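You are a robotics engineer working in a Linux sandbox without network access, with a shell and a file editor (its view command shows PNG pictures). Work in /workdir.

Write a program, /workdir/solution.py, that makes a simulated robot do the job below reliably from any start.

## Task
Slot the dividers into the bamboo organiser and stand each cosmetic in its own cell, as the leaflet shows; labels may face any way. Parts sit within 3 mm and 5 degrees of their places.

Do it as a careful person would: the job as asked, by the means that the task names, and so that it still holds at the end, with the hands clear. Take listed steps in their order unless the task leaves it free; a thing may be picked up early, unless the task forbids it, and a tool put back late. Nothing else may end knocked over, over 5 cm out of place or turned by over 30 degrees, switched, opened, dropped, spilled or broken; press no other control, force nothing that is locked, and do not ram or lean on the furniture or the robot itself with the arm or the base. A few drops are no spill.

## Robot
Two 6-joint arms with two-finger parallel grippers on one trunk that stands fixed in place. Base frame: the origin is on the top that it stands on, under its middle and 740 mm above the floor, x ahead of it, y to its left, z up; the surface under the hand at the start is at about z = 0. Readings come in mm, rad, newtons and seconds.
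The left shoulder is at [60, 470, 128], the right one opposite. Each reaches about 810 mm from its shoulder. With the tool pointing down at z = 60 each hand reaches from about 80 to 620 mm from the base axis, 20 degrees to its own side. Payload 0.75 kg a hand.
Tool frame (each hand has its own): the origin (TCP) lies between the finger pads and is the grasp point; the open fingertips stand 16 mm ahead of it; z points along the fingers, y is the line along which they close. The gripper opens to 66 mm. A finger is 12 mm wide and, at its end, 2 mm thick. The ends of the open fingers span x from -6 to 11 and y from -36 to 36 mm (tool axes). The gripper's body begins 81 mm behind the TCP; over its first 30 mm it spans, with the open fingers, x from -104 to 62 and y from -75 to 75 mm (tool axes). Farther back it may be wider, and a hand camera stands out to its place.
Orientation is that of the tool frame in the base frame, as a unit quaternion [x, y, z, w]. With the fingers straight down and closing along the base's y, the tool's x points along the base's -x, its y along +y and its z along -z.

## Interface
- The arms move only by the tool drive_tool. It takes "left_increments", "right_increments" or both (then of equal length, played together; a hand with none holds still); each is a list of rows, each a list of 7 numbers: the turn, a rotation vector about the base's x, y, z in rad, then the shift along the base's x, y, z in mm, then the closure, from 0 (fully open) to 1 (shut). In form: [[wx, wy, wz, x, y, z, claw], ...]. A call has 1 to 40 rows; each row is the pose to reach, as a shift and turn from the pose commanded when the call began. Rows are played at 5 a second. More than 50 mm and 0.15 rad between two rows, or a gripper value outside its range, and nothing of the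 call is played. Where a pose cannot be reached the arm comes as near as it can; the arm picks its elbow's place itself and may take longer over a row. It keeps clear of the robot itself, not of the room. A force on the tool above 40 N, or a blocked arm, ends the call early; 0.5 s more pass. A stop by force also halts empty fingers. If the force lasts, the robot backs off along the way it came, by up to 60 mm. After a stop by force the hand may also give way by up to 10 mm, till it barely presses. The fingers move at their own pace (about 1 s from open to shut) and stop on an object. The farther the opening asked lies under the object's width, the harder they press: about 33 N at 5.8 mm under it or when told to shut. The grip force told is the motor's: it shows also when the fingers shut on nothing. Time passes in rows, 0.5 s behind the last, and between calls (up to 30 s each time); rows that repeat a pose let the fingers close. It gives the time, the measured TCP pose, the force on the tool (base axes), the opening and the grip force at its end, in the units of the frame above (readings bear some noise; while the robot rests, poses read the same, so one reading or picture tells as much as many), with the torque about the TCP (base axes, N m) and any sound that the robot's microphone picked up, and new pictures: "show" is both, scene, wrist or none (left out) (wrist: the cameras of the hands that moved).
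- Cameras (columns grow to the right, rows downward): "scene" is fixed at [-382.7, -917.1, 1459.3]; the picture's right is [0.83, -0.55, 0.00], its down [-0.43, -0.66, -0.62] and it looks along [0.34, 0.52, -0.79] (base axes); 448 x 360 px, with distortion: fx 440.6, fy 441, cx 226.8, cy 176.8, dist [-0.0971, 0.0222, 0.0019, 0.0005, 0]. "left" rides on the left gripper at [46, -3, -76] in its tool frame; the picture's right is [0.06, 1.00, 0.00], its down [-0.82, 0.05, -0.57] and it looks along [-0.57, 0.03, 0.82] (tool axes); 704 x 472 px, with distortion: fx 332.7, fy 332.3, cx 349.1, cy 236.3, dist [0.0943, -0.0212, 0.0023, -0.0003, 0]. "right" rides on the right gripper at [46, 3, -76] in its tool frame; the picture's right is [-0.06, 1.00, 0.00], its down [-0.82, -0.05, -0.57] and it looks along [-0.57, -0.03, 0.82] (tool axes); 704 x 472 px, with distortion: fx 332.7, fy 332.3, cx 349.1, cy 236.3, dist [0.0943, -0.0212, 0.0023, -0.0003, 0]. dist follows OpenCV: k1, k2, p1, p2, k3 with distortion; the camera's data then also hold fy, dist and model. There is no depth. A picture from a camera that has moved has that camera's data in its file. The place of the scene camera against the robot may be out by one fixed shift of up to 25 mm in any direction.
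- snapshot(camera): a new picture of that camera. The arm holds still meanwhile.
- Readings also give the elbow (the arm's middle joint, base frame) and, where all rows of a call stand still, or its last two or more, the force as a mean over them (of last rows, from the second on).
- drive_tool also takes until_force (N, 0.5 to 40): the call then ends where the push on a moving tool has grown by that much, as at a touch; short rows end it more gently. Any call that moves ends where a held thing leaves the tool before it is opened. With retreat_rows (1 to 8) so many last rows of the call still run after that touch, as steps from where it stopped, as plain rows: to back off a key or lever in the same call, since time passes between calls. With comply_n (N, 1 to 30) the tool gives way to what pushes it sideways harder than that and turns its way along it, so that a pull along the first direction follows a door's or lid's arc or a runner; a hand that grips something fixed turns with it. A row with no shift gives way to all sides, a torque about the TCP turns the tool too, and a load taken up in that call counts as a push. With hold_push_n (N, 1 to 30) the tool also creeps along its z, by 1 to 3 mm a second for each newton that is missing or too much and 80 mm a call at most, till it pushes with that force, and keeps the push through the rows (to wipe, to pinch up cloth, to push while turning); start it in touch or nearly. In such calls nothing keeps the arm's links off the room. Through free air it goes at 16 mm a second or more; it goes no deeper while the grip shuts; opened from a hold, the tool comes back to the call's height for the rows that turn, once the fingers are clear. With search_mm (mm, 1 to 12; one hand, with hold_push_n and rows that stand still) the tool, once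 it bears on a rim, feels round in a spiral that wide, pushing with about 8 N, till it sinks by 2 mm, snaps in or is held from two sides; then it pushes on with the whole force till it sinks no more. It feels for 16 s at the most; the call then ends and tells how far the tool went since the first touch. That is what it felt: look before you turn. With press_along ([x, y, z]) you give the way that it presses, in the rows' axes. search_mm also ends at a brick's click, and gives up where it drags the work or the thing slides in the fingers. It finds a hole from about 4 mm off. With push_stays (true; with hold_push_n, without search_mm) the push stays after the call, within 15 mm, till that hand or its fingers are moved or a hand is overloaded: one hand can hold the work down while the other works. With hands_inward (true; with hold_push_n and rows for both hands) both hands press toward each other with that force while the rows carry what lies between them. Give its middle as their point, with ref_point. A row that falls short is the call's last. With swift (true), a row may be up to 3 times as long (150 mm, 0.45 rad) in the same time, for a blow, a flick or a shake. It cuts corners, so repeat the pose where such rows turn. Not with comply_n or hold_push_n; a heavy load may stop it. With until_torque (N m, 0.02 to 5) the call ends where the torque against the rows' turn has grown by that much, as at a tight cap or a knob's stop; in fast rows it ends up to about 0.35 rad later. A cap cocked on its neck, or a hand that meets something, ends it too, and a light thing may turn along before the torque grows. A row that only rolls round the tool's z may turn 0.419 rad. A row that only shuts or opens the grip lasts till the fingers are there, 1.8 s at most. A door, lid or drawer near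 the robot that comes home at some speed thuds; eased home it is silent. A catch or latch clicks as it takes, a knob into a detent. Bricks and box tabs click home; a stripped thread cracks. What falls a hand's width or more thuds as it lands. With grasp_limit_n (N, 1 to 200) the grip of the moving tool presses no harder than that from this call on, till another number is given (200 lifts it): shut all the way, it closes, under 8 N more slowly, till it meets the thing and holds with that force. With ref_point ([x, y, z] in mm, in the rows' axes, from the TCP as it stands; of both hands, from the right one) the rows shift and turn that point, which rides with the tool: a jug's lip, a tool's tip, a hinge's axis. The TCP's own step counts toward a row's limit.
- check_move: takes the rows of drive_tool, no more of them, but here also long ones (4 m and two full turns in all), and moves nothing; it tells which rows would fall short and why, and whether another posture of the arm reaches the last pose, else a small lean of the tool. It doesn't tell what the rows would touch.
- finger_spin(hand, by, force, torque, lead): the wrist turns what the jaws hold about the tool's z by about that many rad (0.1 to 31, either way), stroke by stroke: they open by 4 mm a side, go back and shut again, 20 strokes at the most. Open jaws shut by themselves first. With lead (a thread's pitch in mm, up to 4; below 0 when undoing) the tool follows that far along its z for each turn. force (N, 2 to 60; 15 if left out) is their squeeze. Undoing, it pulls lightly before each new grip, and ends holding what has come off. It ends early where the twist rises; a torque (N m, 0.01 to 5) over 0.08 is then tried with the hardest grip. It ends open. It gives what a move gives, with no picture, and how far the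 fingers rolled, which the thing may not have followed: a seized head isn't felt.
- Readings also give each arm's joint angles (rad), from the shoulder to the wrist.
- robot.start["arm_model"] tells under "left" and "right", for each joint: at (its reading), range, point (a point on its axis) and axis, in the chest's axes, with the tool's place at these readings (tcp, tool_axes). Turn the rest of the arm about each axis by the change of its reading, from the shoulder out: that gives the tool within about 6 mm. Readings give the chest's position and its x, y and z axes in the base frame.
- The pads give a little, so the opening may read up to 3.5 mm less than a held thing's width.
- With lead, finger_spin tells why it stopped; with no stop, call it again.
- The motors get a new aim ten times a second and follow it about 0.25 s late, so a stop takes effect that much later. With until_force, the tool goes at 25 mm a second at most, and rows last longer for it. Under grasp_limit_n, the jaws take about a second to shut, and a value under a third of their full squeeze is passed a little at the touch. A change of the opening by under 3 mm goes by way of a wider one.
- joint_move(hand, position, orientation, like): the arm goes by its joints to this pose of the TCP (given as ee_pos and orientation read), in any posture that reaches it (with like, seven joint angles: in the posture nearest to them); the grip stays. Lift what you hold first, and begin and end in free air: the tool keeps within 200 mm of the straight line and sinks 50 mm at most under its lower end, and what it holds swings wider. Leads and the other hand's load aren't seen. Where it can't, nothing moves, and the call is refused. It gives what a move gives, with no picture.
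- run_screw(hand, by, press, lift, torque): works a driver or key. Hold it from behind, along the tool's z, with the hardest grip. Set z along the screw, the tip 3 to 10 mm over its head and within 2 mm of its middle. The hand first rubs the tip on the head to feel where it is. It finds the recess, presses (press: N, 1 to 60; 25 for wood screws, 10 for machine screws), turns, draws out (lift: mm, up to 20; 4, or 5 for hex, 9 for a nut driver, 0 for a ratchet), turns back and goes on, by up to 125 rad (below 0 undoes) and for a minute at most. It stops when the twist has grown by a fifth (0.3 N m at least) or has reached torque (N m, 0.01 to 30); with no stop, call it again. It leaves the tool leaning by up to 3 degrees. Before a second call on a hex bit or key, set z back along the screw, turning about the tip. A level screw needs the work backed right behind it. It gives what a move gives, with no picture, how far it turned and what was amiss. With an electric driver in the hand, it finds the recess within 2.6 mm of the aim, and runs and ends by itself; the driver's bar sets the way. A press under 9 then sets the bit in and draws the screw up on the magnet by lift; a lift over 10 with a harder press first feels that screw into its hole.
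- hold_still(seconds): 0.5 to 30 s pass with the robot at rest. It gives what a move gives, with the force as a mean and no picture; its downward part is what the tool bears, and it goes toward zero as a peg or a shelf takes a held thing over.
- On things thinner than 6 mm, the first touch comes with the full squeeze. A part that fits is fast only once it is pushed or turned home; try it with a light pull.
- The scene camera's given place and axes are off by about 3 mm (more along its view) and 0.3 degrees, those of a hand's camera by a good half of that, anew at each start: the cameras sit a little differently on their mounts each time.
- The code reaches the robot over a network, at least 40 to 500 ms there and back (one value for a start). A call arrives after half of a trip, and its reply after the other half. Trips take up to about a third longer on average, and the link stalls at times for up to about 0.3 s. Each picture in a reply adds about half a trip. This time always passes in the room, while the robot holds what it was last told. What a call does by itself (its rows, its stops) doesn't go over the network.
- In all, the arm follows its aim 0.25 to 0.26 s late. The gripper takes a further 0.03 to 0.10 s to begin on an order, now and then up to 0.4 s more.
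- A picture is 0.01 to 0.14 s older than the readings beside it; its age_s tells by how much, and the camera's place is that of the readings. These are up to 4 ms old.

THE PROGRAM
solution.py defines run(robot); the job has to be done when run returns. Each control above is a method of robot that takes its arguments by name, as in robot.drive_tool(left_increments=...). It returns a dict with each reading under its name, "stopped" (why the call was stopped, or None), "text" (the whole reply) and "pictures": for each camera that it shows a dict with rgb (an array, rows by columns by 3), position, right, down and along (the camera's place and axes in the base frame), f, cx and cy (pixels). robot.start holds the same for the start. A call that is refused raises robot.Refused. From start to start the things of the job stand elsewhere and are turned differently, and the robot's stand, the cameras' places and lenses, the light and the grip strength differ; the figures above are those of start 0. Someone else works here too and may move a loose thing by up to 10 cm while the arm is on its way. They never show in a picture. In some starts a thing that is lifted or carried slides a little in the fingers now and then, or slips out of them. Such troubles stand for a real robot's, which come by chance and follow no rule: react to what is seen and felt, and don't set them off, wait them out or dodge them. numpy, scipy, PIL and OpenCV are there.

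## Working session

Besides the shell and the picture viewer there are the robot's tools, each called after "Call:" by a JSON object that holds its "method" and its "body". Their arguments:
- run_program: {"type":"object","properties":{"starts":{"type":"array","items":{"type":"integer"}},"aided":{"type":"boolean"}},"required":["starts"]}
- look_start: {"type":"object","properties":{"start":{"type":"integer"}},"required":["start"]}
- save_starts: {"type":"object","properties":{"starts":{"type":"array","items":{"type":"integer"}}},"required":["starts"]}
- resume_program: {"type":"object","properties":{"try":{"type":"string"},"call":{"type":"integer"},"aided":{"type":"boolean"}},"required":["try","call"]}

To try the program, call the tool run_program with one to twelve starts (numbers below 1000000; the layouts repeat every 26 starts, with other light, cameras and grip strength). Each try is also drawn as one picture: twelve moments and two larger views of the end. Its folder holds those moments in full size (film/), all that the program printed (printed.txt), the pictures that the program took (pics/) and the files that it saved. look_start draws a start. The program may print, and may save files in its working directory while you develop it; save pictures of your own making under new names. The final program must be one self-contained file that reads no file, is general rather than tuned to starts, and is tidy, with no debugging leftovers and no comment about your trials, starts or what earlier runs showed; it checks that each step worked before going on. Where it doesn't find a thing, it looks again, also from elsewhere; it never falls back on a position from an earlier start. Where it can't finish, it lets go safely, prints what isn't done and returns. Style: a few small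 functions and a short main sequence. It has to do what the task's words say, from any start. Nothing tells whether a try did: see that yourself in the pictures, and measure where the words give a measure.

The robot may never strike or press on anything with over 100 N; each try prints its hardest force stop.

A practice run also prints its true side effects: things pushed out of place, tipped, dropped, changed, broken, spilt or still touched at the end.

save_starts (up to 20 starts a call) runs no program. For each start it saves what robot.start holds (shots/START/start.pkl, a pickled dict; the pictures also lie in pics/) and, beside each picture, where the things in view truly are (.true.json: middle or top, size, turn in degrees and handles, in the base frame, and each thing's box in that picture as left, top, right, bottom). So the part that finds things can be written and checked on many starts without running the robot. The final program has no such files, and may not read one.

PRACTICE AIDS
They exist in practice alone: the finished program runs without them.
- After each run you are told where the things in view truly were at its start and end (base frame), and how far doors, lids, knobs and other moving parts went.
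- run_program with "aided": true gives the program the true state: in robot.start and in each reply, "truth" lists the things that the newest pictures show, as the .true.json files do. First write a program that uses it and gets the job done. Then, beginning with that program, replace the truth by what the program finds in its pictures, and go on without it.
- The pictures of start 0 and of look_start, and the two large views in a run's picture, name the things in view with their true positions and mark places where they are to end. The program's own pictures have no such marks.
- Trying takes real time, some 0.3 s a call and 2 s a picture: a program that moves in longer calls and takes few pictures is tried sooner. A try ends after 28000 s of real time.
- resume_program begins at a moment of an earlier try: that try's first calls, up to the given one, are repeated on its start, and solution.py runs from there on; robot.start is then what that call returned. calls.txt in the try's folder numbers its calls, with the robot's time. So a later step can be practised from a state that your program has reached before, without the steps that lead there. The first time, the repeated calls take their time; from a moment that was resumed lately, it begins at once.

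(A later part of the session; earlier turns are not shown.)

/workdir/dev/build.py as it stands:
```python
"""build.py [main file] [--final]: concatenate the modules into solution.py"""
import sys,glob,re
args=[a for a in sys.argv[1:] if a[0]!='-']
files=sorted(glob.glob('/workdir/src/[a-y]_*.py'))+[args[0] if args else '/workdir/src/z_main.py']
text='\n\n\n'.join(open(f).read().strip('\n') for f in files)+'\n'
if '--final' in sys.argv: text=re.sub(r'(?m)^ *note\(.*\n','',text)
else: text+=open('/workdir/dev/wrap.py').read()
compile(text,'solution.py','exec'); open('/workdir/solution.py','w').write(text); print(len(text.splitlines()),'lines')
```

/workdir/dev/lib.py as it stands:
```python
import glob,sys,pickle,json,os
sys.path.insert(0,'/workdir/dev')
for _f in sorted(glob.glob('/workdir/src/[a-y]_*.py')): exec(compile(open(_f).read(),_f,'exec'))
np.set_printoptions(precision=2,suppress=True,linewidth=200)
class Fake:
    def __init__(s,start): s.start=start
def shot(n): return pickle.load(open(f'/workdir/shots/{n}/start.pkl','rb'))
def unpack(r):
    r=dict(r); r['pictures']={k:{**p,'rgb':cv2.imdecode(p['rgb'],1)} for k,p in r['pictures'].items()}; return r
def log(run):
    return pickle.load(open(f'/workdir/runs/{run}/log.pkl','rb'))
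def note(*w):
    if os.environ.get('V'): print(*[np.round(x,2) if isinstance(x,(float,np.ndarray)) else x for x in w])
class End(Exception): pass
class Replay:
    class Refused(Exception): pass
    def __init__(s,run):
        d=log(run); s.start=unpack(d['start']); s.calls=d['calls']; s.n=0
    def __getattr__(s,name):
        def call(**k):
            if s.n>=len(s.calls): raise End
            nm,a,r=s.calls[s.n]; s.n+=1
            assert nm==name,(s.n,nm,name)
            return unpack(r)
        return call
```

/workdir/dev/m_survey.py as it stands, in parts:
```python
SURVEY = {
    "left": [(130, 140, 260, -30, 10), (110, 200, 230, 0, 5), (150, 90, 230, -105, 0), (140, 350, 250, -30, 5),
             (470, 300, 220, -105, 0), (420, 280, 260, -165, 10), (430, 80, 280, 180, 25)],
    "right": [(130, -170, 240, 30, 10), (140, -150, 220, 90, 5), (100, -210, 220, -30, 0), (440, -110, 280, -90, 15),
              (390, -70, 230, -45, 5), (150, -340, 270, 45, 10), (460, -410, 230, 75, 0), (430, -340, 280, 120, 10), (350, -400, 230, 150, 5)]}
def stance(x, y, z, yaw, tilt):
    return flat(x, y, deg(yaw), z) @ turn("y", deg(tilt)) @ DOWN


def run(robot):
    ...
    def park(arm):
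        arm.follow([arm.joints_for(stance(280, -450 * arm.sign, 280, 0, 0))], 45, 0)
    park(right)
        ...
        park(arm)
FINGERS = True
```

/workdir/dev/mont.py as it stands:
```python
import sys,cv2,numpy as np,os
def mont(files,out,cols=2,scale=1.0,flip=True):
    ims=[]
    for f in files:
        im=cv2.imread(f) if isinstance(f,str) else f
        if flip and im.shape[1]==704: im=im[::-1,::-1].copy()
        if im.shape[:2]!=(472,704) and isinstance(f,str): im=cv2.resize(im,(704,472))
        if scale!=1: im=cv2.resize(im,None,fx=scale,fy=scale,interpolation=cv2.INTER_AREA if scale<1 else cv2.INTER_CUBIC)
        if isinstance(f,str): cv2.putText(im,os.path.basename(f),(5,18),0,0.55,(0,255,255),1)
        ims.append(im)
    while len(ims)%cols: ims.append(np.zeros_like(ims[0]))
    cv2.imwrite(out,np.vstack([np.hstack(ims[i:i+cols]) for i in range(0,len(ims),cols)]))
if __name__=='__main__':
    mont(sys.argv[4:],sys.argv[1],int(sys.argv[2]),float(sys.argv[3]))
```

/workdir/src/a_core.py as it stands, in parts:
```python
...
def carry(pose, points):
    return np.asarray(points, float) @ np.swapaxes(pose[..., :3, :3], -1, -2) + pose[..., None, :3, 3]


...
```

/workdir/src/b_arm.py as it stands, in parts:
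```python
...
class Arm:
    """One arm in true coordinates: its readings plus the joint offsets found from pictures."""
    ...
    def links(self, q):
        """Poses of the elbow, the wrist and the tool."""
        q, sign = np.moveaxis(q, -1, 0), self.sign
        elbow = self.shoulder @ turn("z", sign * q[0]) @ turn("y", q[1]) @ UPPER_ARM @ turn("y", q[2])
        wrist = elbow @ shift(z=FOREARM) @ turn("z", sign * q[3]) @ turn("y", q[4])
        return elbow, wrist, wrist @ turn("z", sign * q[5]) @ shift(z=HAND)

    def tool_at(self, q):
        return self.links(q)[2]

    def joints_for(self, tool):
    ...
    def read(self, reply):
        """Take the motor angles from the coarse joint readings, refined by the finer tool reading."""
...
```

View /workdir/runs/007_start17/film.png

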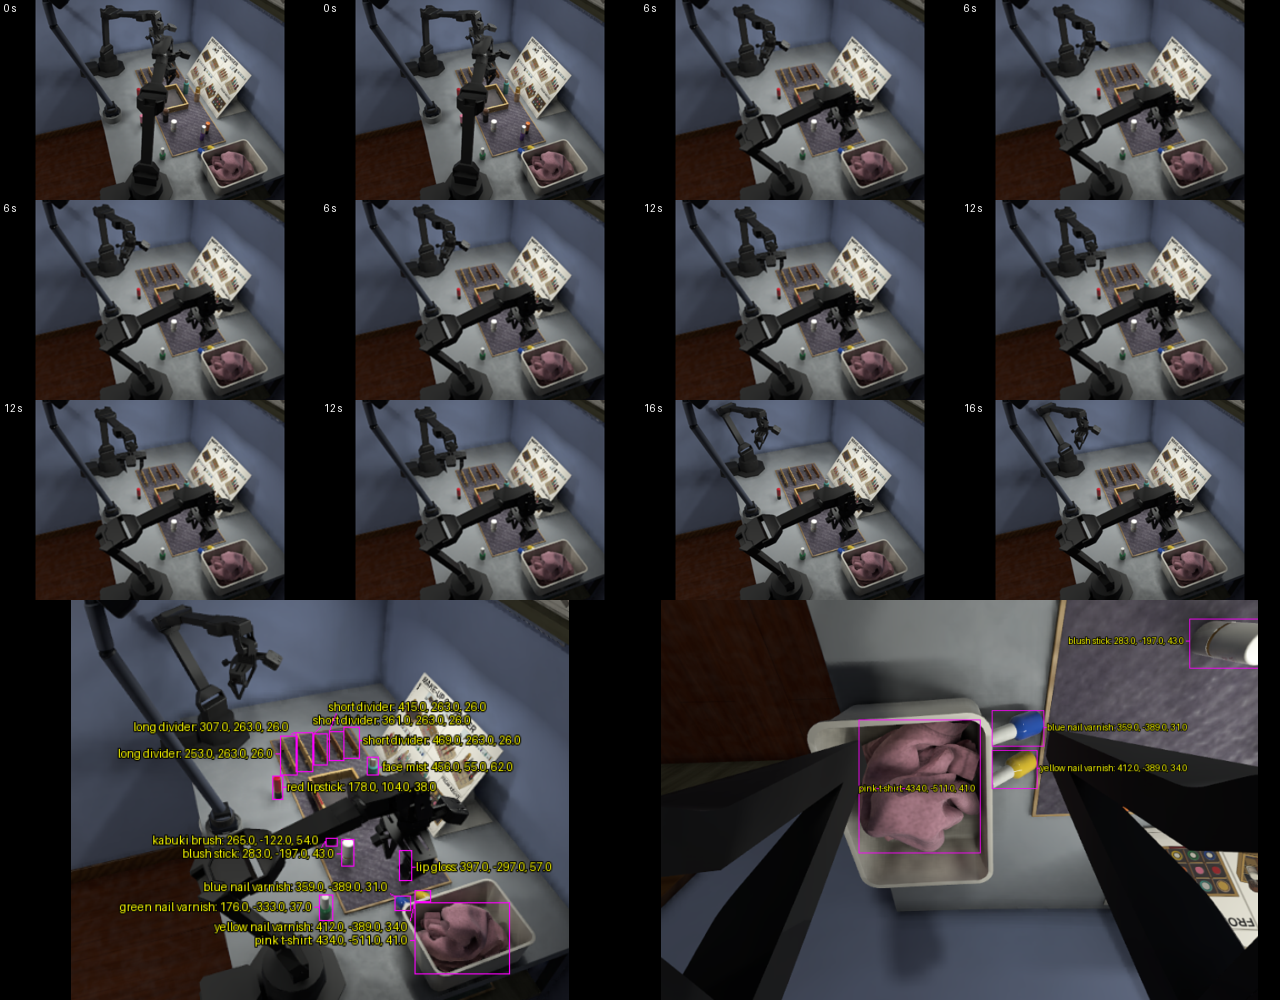

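```bash
cd /workdir/dev; python - <<'E'
from lib import *
d=log('007_start17'); print(d['calls'][-1][2]['text'])
from mont import mont
ims=[]
for n in (17,2,15,20,8,13,4,18,6):
    im=shot(n)['pictures']['scene']['rgb'][:,:,::-1]; im=cv2.resize(np.uint8(255*(im/255)**.6),None,fx=1.3,fy=1.3,interpolation=cv2.INTER_CUBIC); ims.append(im)
mont(ims,'../v/a.png',3,1,False)
E
```

```text
clock: 15.7
left_ee_pos: [142.0, 344.1, 241.8]
left_orientation: [0.267, 0.962, 0.023, -0.055]
left_force: [-0.6, -0.8, -1.4]
left_wrist_torque: [0.06, 0.0, 0.05]
left_finger_gap: 66.1
left_gripper_force: 0.1
left_joint angles: [0.949, -0.616, 0.0, 2.077, 0.033, 1.798, 0.412]
left_elbow: [-12.9, 572.0, 406.9]
right_ee_pos: [280.1, -447.5, 278.9]
right_orientation: [0.002, 1.0, -0.001, 0.002]
right_force: [1.5, 0.9, 1.7]
right_wrist_torque: [-0.01, 0.06, -0.03]
right_finger_gap: 66.1
right_gripper_force: 0.0
right_joint angles: [0.103, -0.442, 0.0, 1.833, -0.002, 1.749, 0.106]
right_elbow: [-14.3, -477.9, 425.0]
left joints allow a turn about the tool's z of: [3.316, -2.618]
the left upper arm leant on something, up to 44 N
chest position: [0.2, 0.0, 128.0]
chest axes: [[1.0, 0.0001, 0.0], [-0.0001, 1.0, 0.0], [0.0, 0.0, 1.0]]
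hardest press of base, trunk or arm so far: 44 N
stops so far: 1
stopped in row 13 (left hand): the arm was blocked (upper arm on something outside); the commanded pose is now the measured one
```

View /workdir/v/a.png

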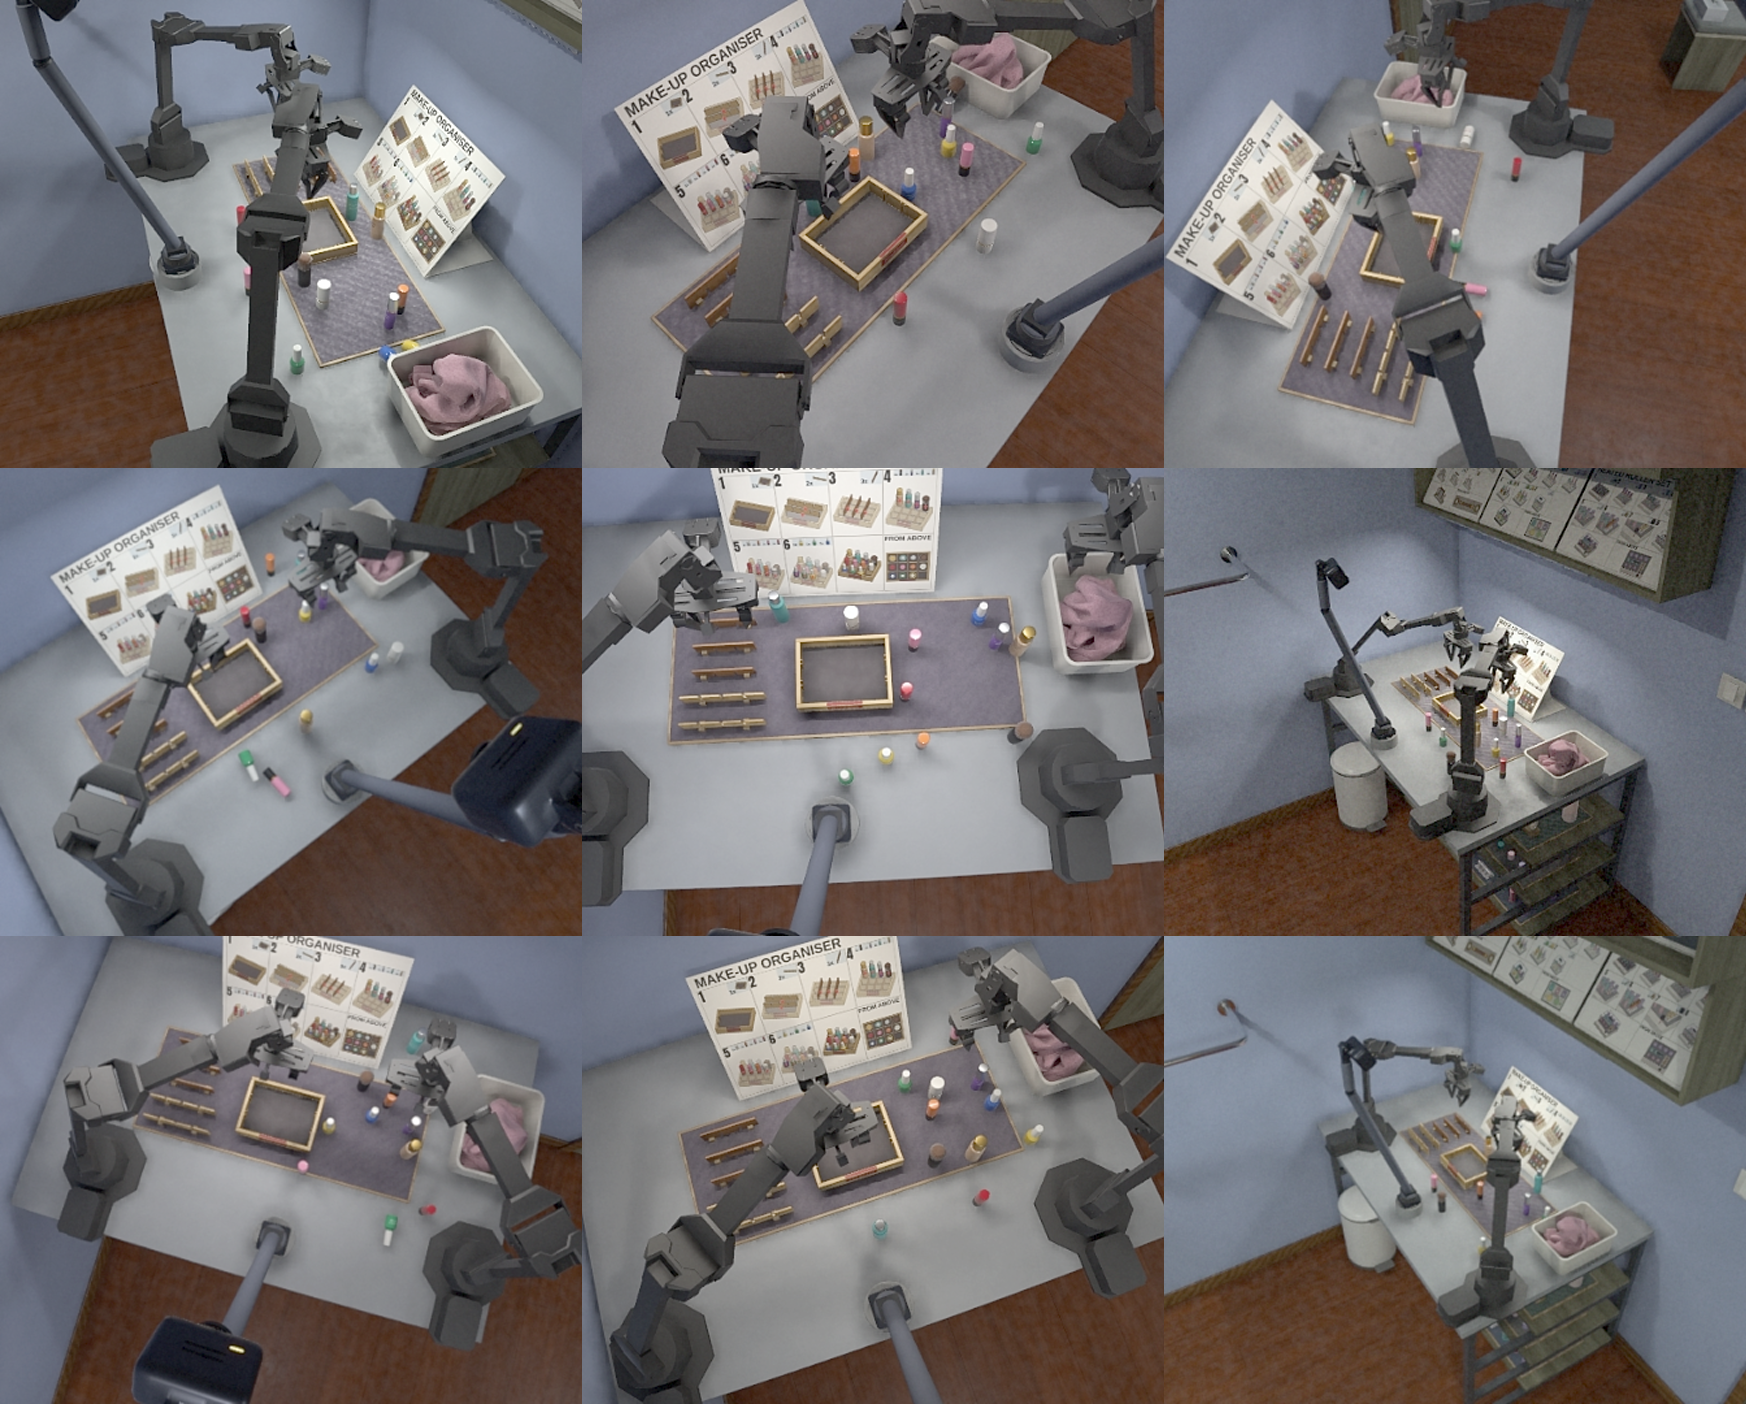

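```bash
cd /workdir/dev; sed -i 's/(140, 350, 250, -30, 5)/(210, 290, 250, -45, -5)/; s/, 45, 0)/, 35, 0)/g; s/stance(280, -450 \* arm.sign, 280, 0, 0)/stance(330, -400 * arm.sign, 280, 0, 0)/' m_survey.py
cat > t13.py <<'E'
from lib import *
exec(open('m_survey.py').read())
for n in (0,):
  st=shot(n)
  for s in SURVEY:
    a=Arm(Fake(st),s); park=a.joints_for(stance(330,-400*a.sign,280,0,0)); Q=[a.q if s=='left' else park]+[a.joints_for(stance(*v)) for v in SURVEY[s]]+[park]
    if s=='right': Q=[a.q]+Q
    out=[]
    for q0,q1 in zip(Q,Q[1:]):
        P=carry(a.tool_at(np.linspace(q0,q1,30)),[(-118,0,-110),(0,77,-90),(0,-77,-90),(62,0,-80),(0,0,-200),(0,35,16),(0,-35,16)]).reshape(-1,3)
        out.append('%d/%d/%d/%d'%(P[:,2].min(),-((P[:,0]-475)*.866-P[:,2]*.5).max(),np.hypot(*P[:,:2].T).min(),max(P[:,1].max(),a.links(np.linspace(q0,q1,30))[0][:,1,3].max())))
    print(s,*out)
E
python t13.py; cd ..; python dev/build.py dev/m_survey.py
```

```text
left 234/189/123/409 214/369/123/491 213/359/120/491 213/322/121/533 204/77/283/533 204/77/379/426 244/150/287/426 263/146/287/477
right 263/218/306/-134 224/218/141/-95 204/361/134/-22 204/361/132/-22 204/132/157/-44 214/132/352/-21 214/160/265/-21 214/90/294/-214 214/90/425/-222 214/143/410/-222 214/196/404/-279
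265 lines
```

```bash
cd /workdir/dev; sed -i 's/(110, 200, 230, 0, 5), (150, 90, 230, -105, 0), (210, 290, 250, -45, -5)/(150, 90, 230, -105, 0), (120, 185, 230, -15, 0), (180, 150, 250, 55, 0)/' m_survey.py; python t13.py; cd ..; python dev/build.py dev/m_survey.py
```

```text
left 234/189/123/409 213/359/110/409 213/359/119/478 214/347/149/478 204/77/175/430 204/77/379/426 244/150/287/426 263/146/287/477
right 263/218/306/-134 224/218/141/-95 204/361/134/-22 204/361/132/-22 204/132/157/-44 214/132/352/-21 214/160/265/-21 214/90/294/-214 214/90/425/-222 214/143/410/-222 214/196/404/-279
265 lines
```

Call:
{"method": "run_program", "body": {"starts": [0,17]}}

```text
start 0: the program ran to its end; ended at 115 s after 63 calls; force stops 0; side effects: none; picture: runs/008_start0/film.png
truly, at the start (base frame, mm): long divider middle [203.0, 263.0, 26.0], turned -90.0 degrees; long divider middle [257.0, 263.0, 26.0], turned -90.0 degrees; short divider middle [311.0, 263.0, 26.0], turned -90.0 degrees; short divider middle [365.0, 263.0, 26.0], turned -90.0 degrees; short divider middle [419.0, 263.0, 26.0], turned -90.0 degrees; primer bottle middle [329.0, -229.0, 58.0], turned 86.0 degrees; face mist middle [216.0, -402.0, 54.0], turned 23.0 degrees; lip gloss middle [347.0, -297.0, 57.0], turned -90.0 degrees; kabuki brush middle [116.0, -39.0, 46.0], turned -19.0 degrees; red lipstick middle [108.0, -104.0, 38.0], turned 119.0 degrees; pink lipstick middle [157.0, 74.0, 38.0], turned 67.0 degrees; orange lipstick middle [188.0, 123.0, 46.0], turned -39.0 degrees; blush stick middle [247.0, -174.0, 43.0], turned -34.0 degrees; blue nail varnish middle [97.0, -261.0, 14.0], turned -93.0 degrees; green nail varnish middle [432.0, -302.0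, 45.0], turned 120.0 degrees; yellow nail varnish middle [333.0, -151.0, 45.0], turned 14.0 degrees
truly, at the end (base frame, mm): long divider middle [203.0, 263.0, 26.0], turned -90.0 degrees; long divider middle [257.0, 263.0, 26.0], turned -90.0 degrees; short divider middle [311.0, 263.0, 26.0], turned -90.0 degrees; short divider middle [365.0, 263.0, 26.0], turned -90.0 degrees; short divider middle [419.0, 263.0, 26.0], turned -90.0 degrees; primer bottle middle [329.0, -229.0, 58.0], turned 86.0 degrees; face mist middle [216.0, -402.0, 54.0], turned 23.0 degrees; lip gloss middle [347.0, -297.0, 57.0], turned -90.0 degrees; kabuki brush middle [116.0, -39.0, 46.0], turned -19.0 degrees; red lipstick middle [108.0, -104.0, 38.0], turned 119.0 degrees; pink lipstick middle [157.0, 74.0, 38.0], turned 67.0 degrees; orange lipstick middle [188.0, 123.0, 46.0], turned -39.0 degrees; blush stick middle [247.0, -174.0, 43.0], turned -34.0 degrees; blue nail varnish middle [97.0, -261.0, 14.0], turned -93.0 degrees; green nail varnish middle [432.0, -302.0, 45.0], turned 120.0 degrees; yellow nail varnish middle [333.0, -151.0, 45.0], turned 14.0 degrees
calls 63 pics 28 cpu 1 real 162

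start 17: the program ran to its end; ended at 116 s after 63 calls; force stops 0; side effects: none; picture: runs/008_start17/film.png
truly, at the start (base frame, mm): long divider middle [253.0, 263.0, 26.0], turned -90.0 degrees; long divider middle [307.0, 263.0, 26.0], turned -90.0 degrees; short divider middle [361.0, 263.0, 26.0], turned -90.0 degrees; short divider middle [415.0, 263.0, 26.0], turned -90.0 degrees; short divider middle [469.0, 263.0, 26.0], turned -90.0 degrees; primer bottle middle [491.0, -29.0, 58.0], turned -105.0 degrees; face mist middle [456.0, 55.0, 62.0], turned -4.0 degrees; lip gloss middle [397.0, -297.0, 57.0], turned -90.0 degrees; kabuki brush middle [265.0, -122.0, 54.0], turned -70.0 degrees; red lipstick middle [178.0, 104.0, 38.0], turned -74.0 degrees; pink lipstick middle [141.0, -106.0, 38.0], turned 21.0 degrees; orange lipstick middle [436.0, -267.0, 46.0], turned 160.0 degrees; blush stick middle [283.0, -197.0, 43.0], turned 88.0 degrees; blue nail varnish middle [359.0, -389.0, 31.0], turned 18.0 degrees; green nail varnish middle [176.0, -333.0, 37.0], turned 157.0 degrees; yellow nail varnish middle [412.0, -389.0, 34.0], turned -12.0 degrees
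truly, at the end (base frame, mm): long divider middle [253.0, 263.0, 26.0], turned -90.0 degrees; long divider middle [307.0, 263.0, 26.0], turned -90.0 degrees; short divider middle [361.0, 263.0, 26.0], turned -90.0 degrees; short divider middle [415.0, 263.0, 26.0], turned -90.0 degrees; short divider middle [469.0, 263.0, 26.0], turned -90.0 degrees; primer bottle middle [491.0, -29.0, 58.0], turned -105.0 degrees; face mist middle [456.0, 55.0, 62.0], turned -4.0 degrees; lip gloss middle [397.0, -297.0, 57.0], turned -90.0 degrees; kabuki brush middle [265.0, -122.0, 54.0], turned -70.0 degrees; red lipstick middle [178.0, 104.0, 38.0], turned -74.0 degrees; pink lipstick middle [141.0, -106.0, 38.0], turned 21.0 degrees; orange lipstick middle [436.0, -267.0, 46.0], turned 160.0 degrees; blush stick middle [283.0, -197.0, 43.0], turned 88.0 degrees; blue nail varnish middle [359.0, -389.0, 31.0], turned 18.0 degrees; green nail varnish middle [176.0, -333.0, 37.0], turned 157.0 degrees; yellow nail varnish middle [412.0, -389.0, 34.0], turned -12.0 degrees
calls 63 pics 28 cpu 1 real 166
```

```bash
cd /workdir; cat runs/008_start17/notes.txt
```

```text
[2] left 0 [-0.36 -0.59  0.31  1.37 -0.44 -0.14]
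[4] left 1 [ 0.44  0.19  0.15  1.54 -1.18 -1.43]
[6] left 2 [ 0.    0.05 -0.67  1.6  -0.99 -0.11]
[8] left 3 [ 0.98  0.94  0.89  1.98  0.08 -3.15]
[10] left 4 [ 1.07 -0.05 -0.02 -0.86  0.03 -1.07]
[12] left 5 [-0.59 -1.32 -0.94  0.96 -0.45  1.07]
[14] left 6 [-0.54  0.16 -0.73 -0.5  -2.75 -1.62]
[31] right 0 [-2.39 -0.16  0.09 -0.97 -0.64 -5.14]
[33] right 1 [-1.68 -0.27 -0.59  0.87 -0.5  -3.16]
[35] right 2 [ 0.88  0.71 -0.1   0.98  1.06 -0.99]
[37] right 3 [-1.71  2.36 -0.99  1.19  2.6  -7.31]
[39] right 4 [-1.4   1.09 -0.98  0.8   2.4  -7.06]
[41] right 5 [ 0.36 -0.97 -0.06  1.67  1.4   0.18]
[43] right 6 [-0.65  0.65 -0.68 -1.79 -0.   -0.36]
[45] right 7 [-0.16 -0.47 -0.31 -0.96  1.27 -2.56]
[47] right 8 [ 0.59 -1.69 -0.82  0.21  0.25  0.15]
```

```bash
cd /workdir; sed -i 's/FINGERS = True/FINGERS = False/' dev/m_survey.py; python dev/build.py dev/m_survey.py
```

```text
265 lines
```

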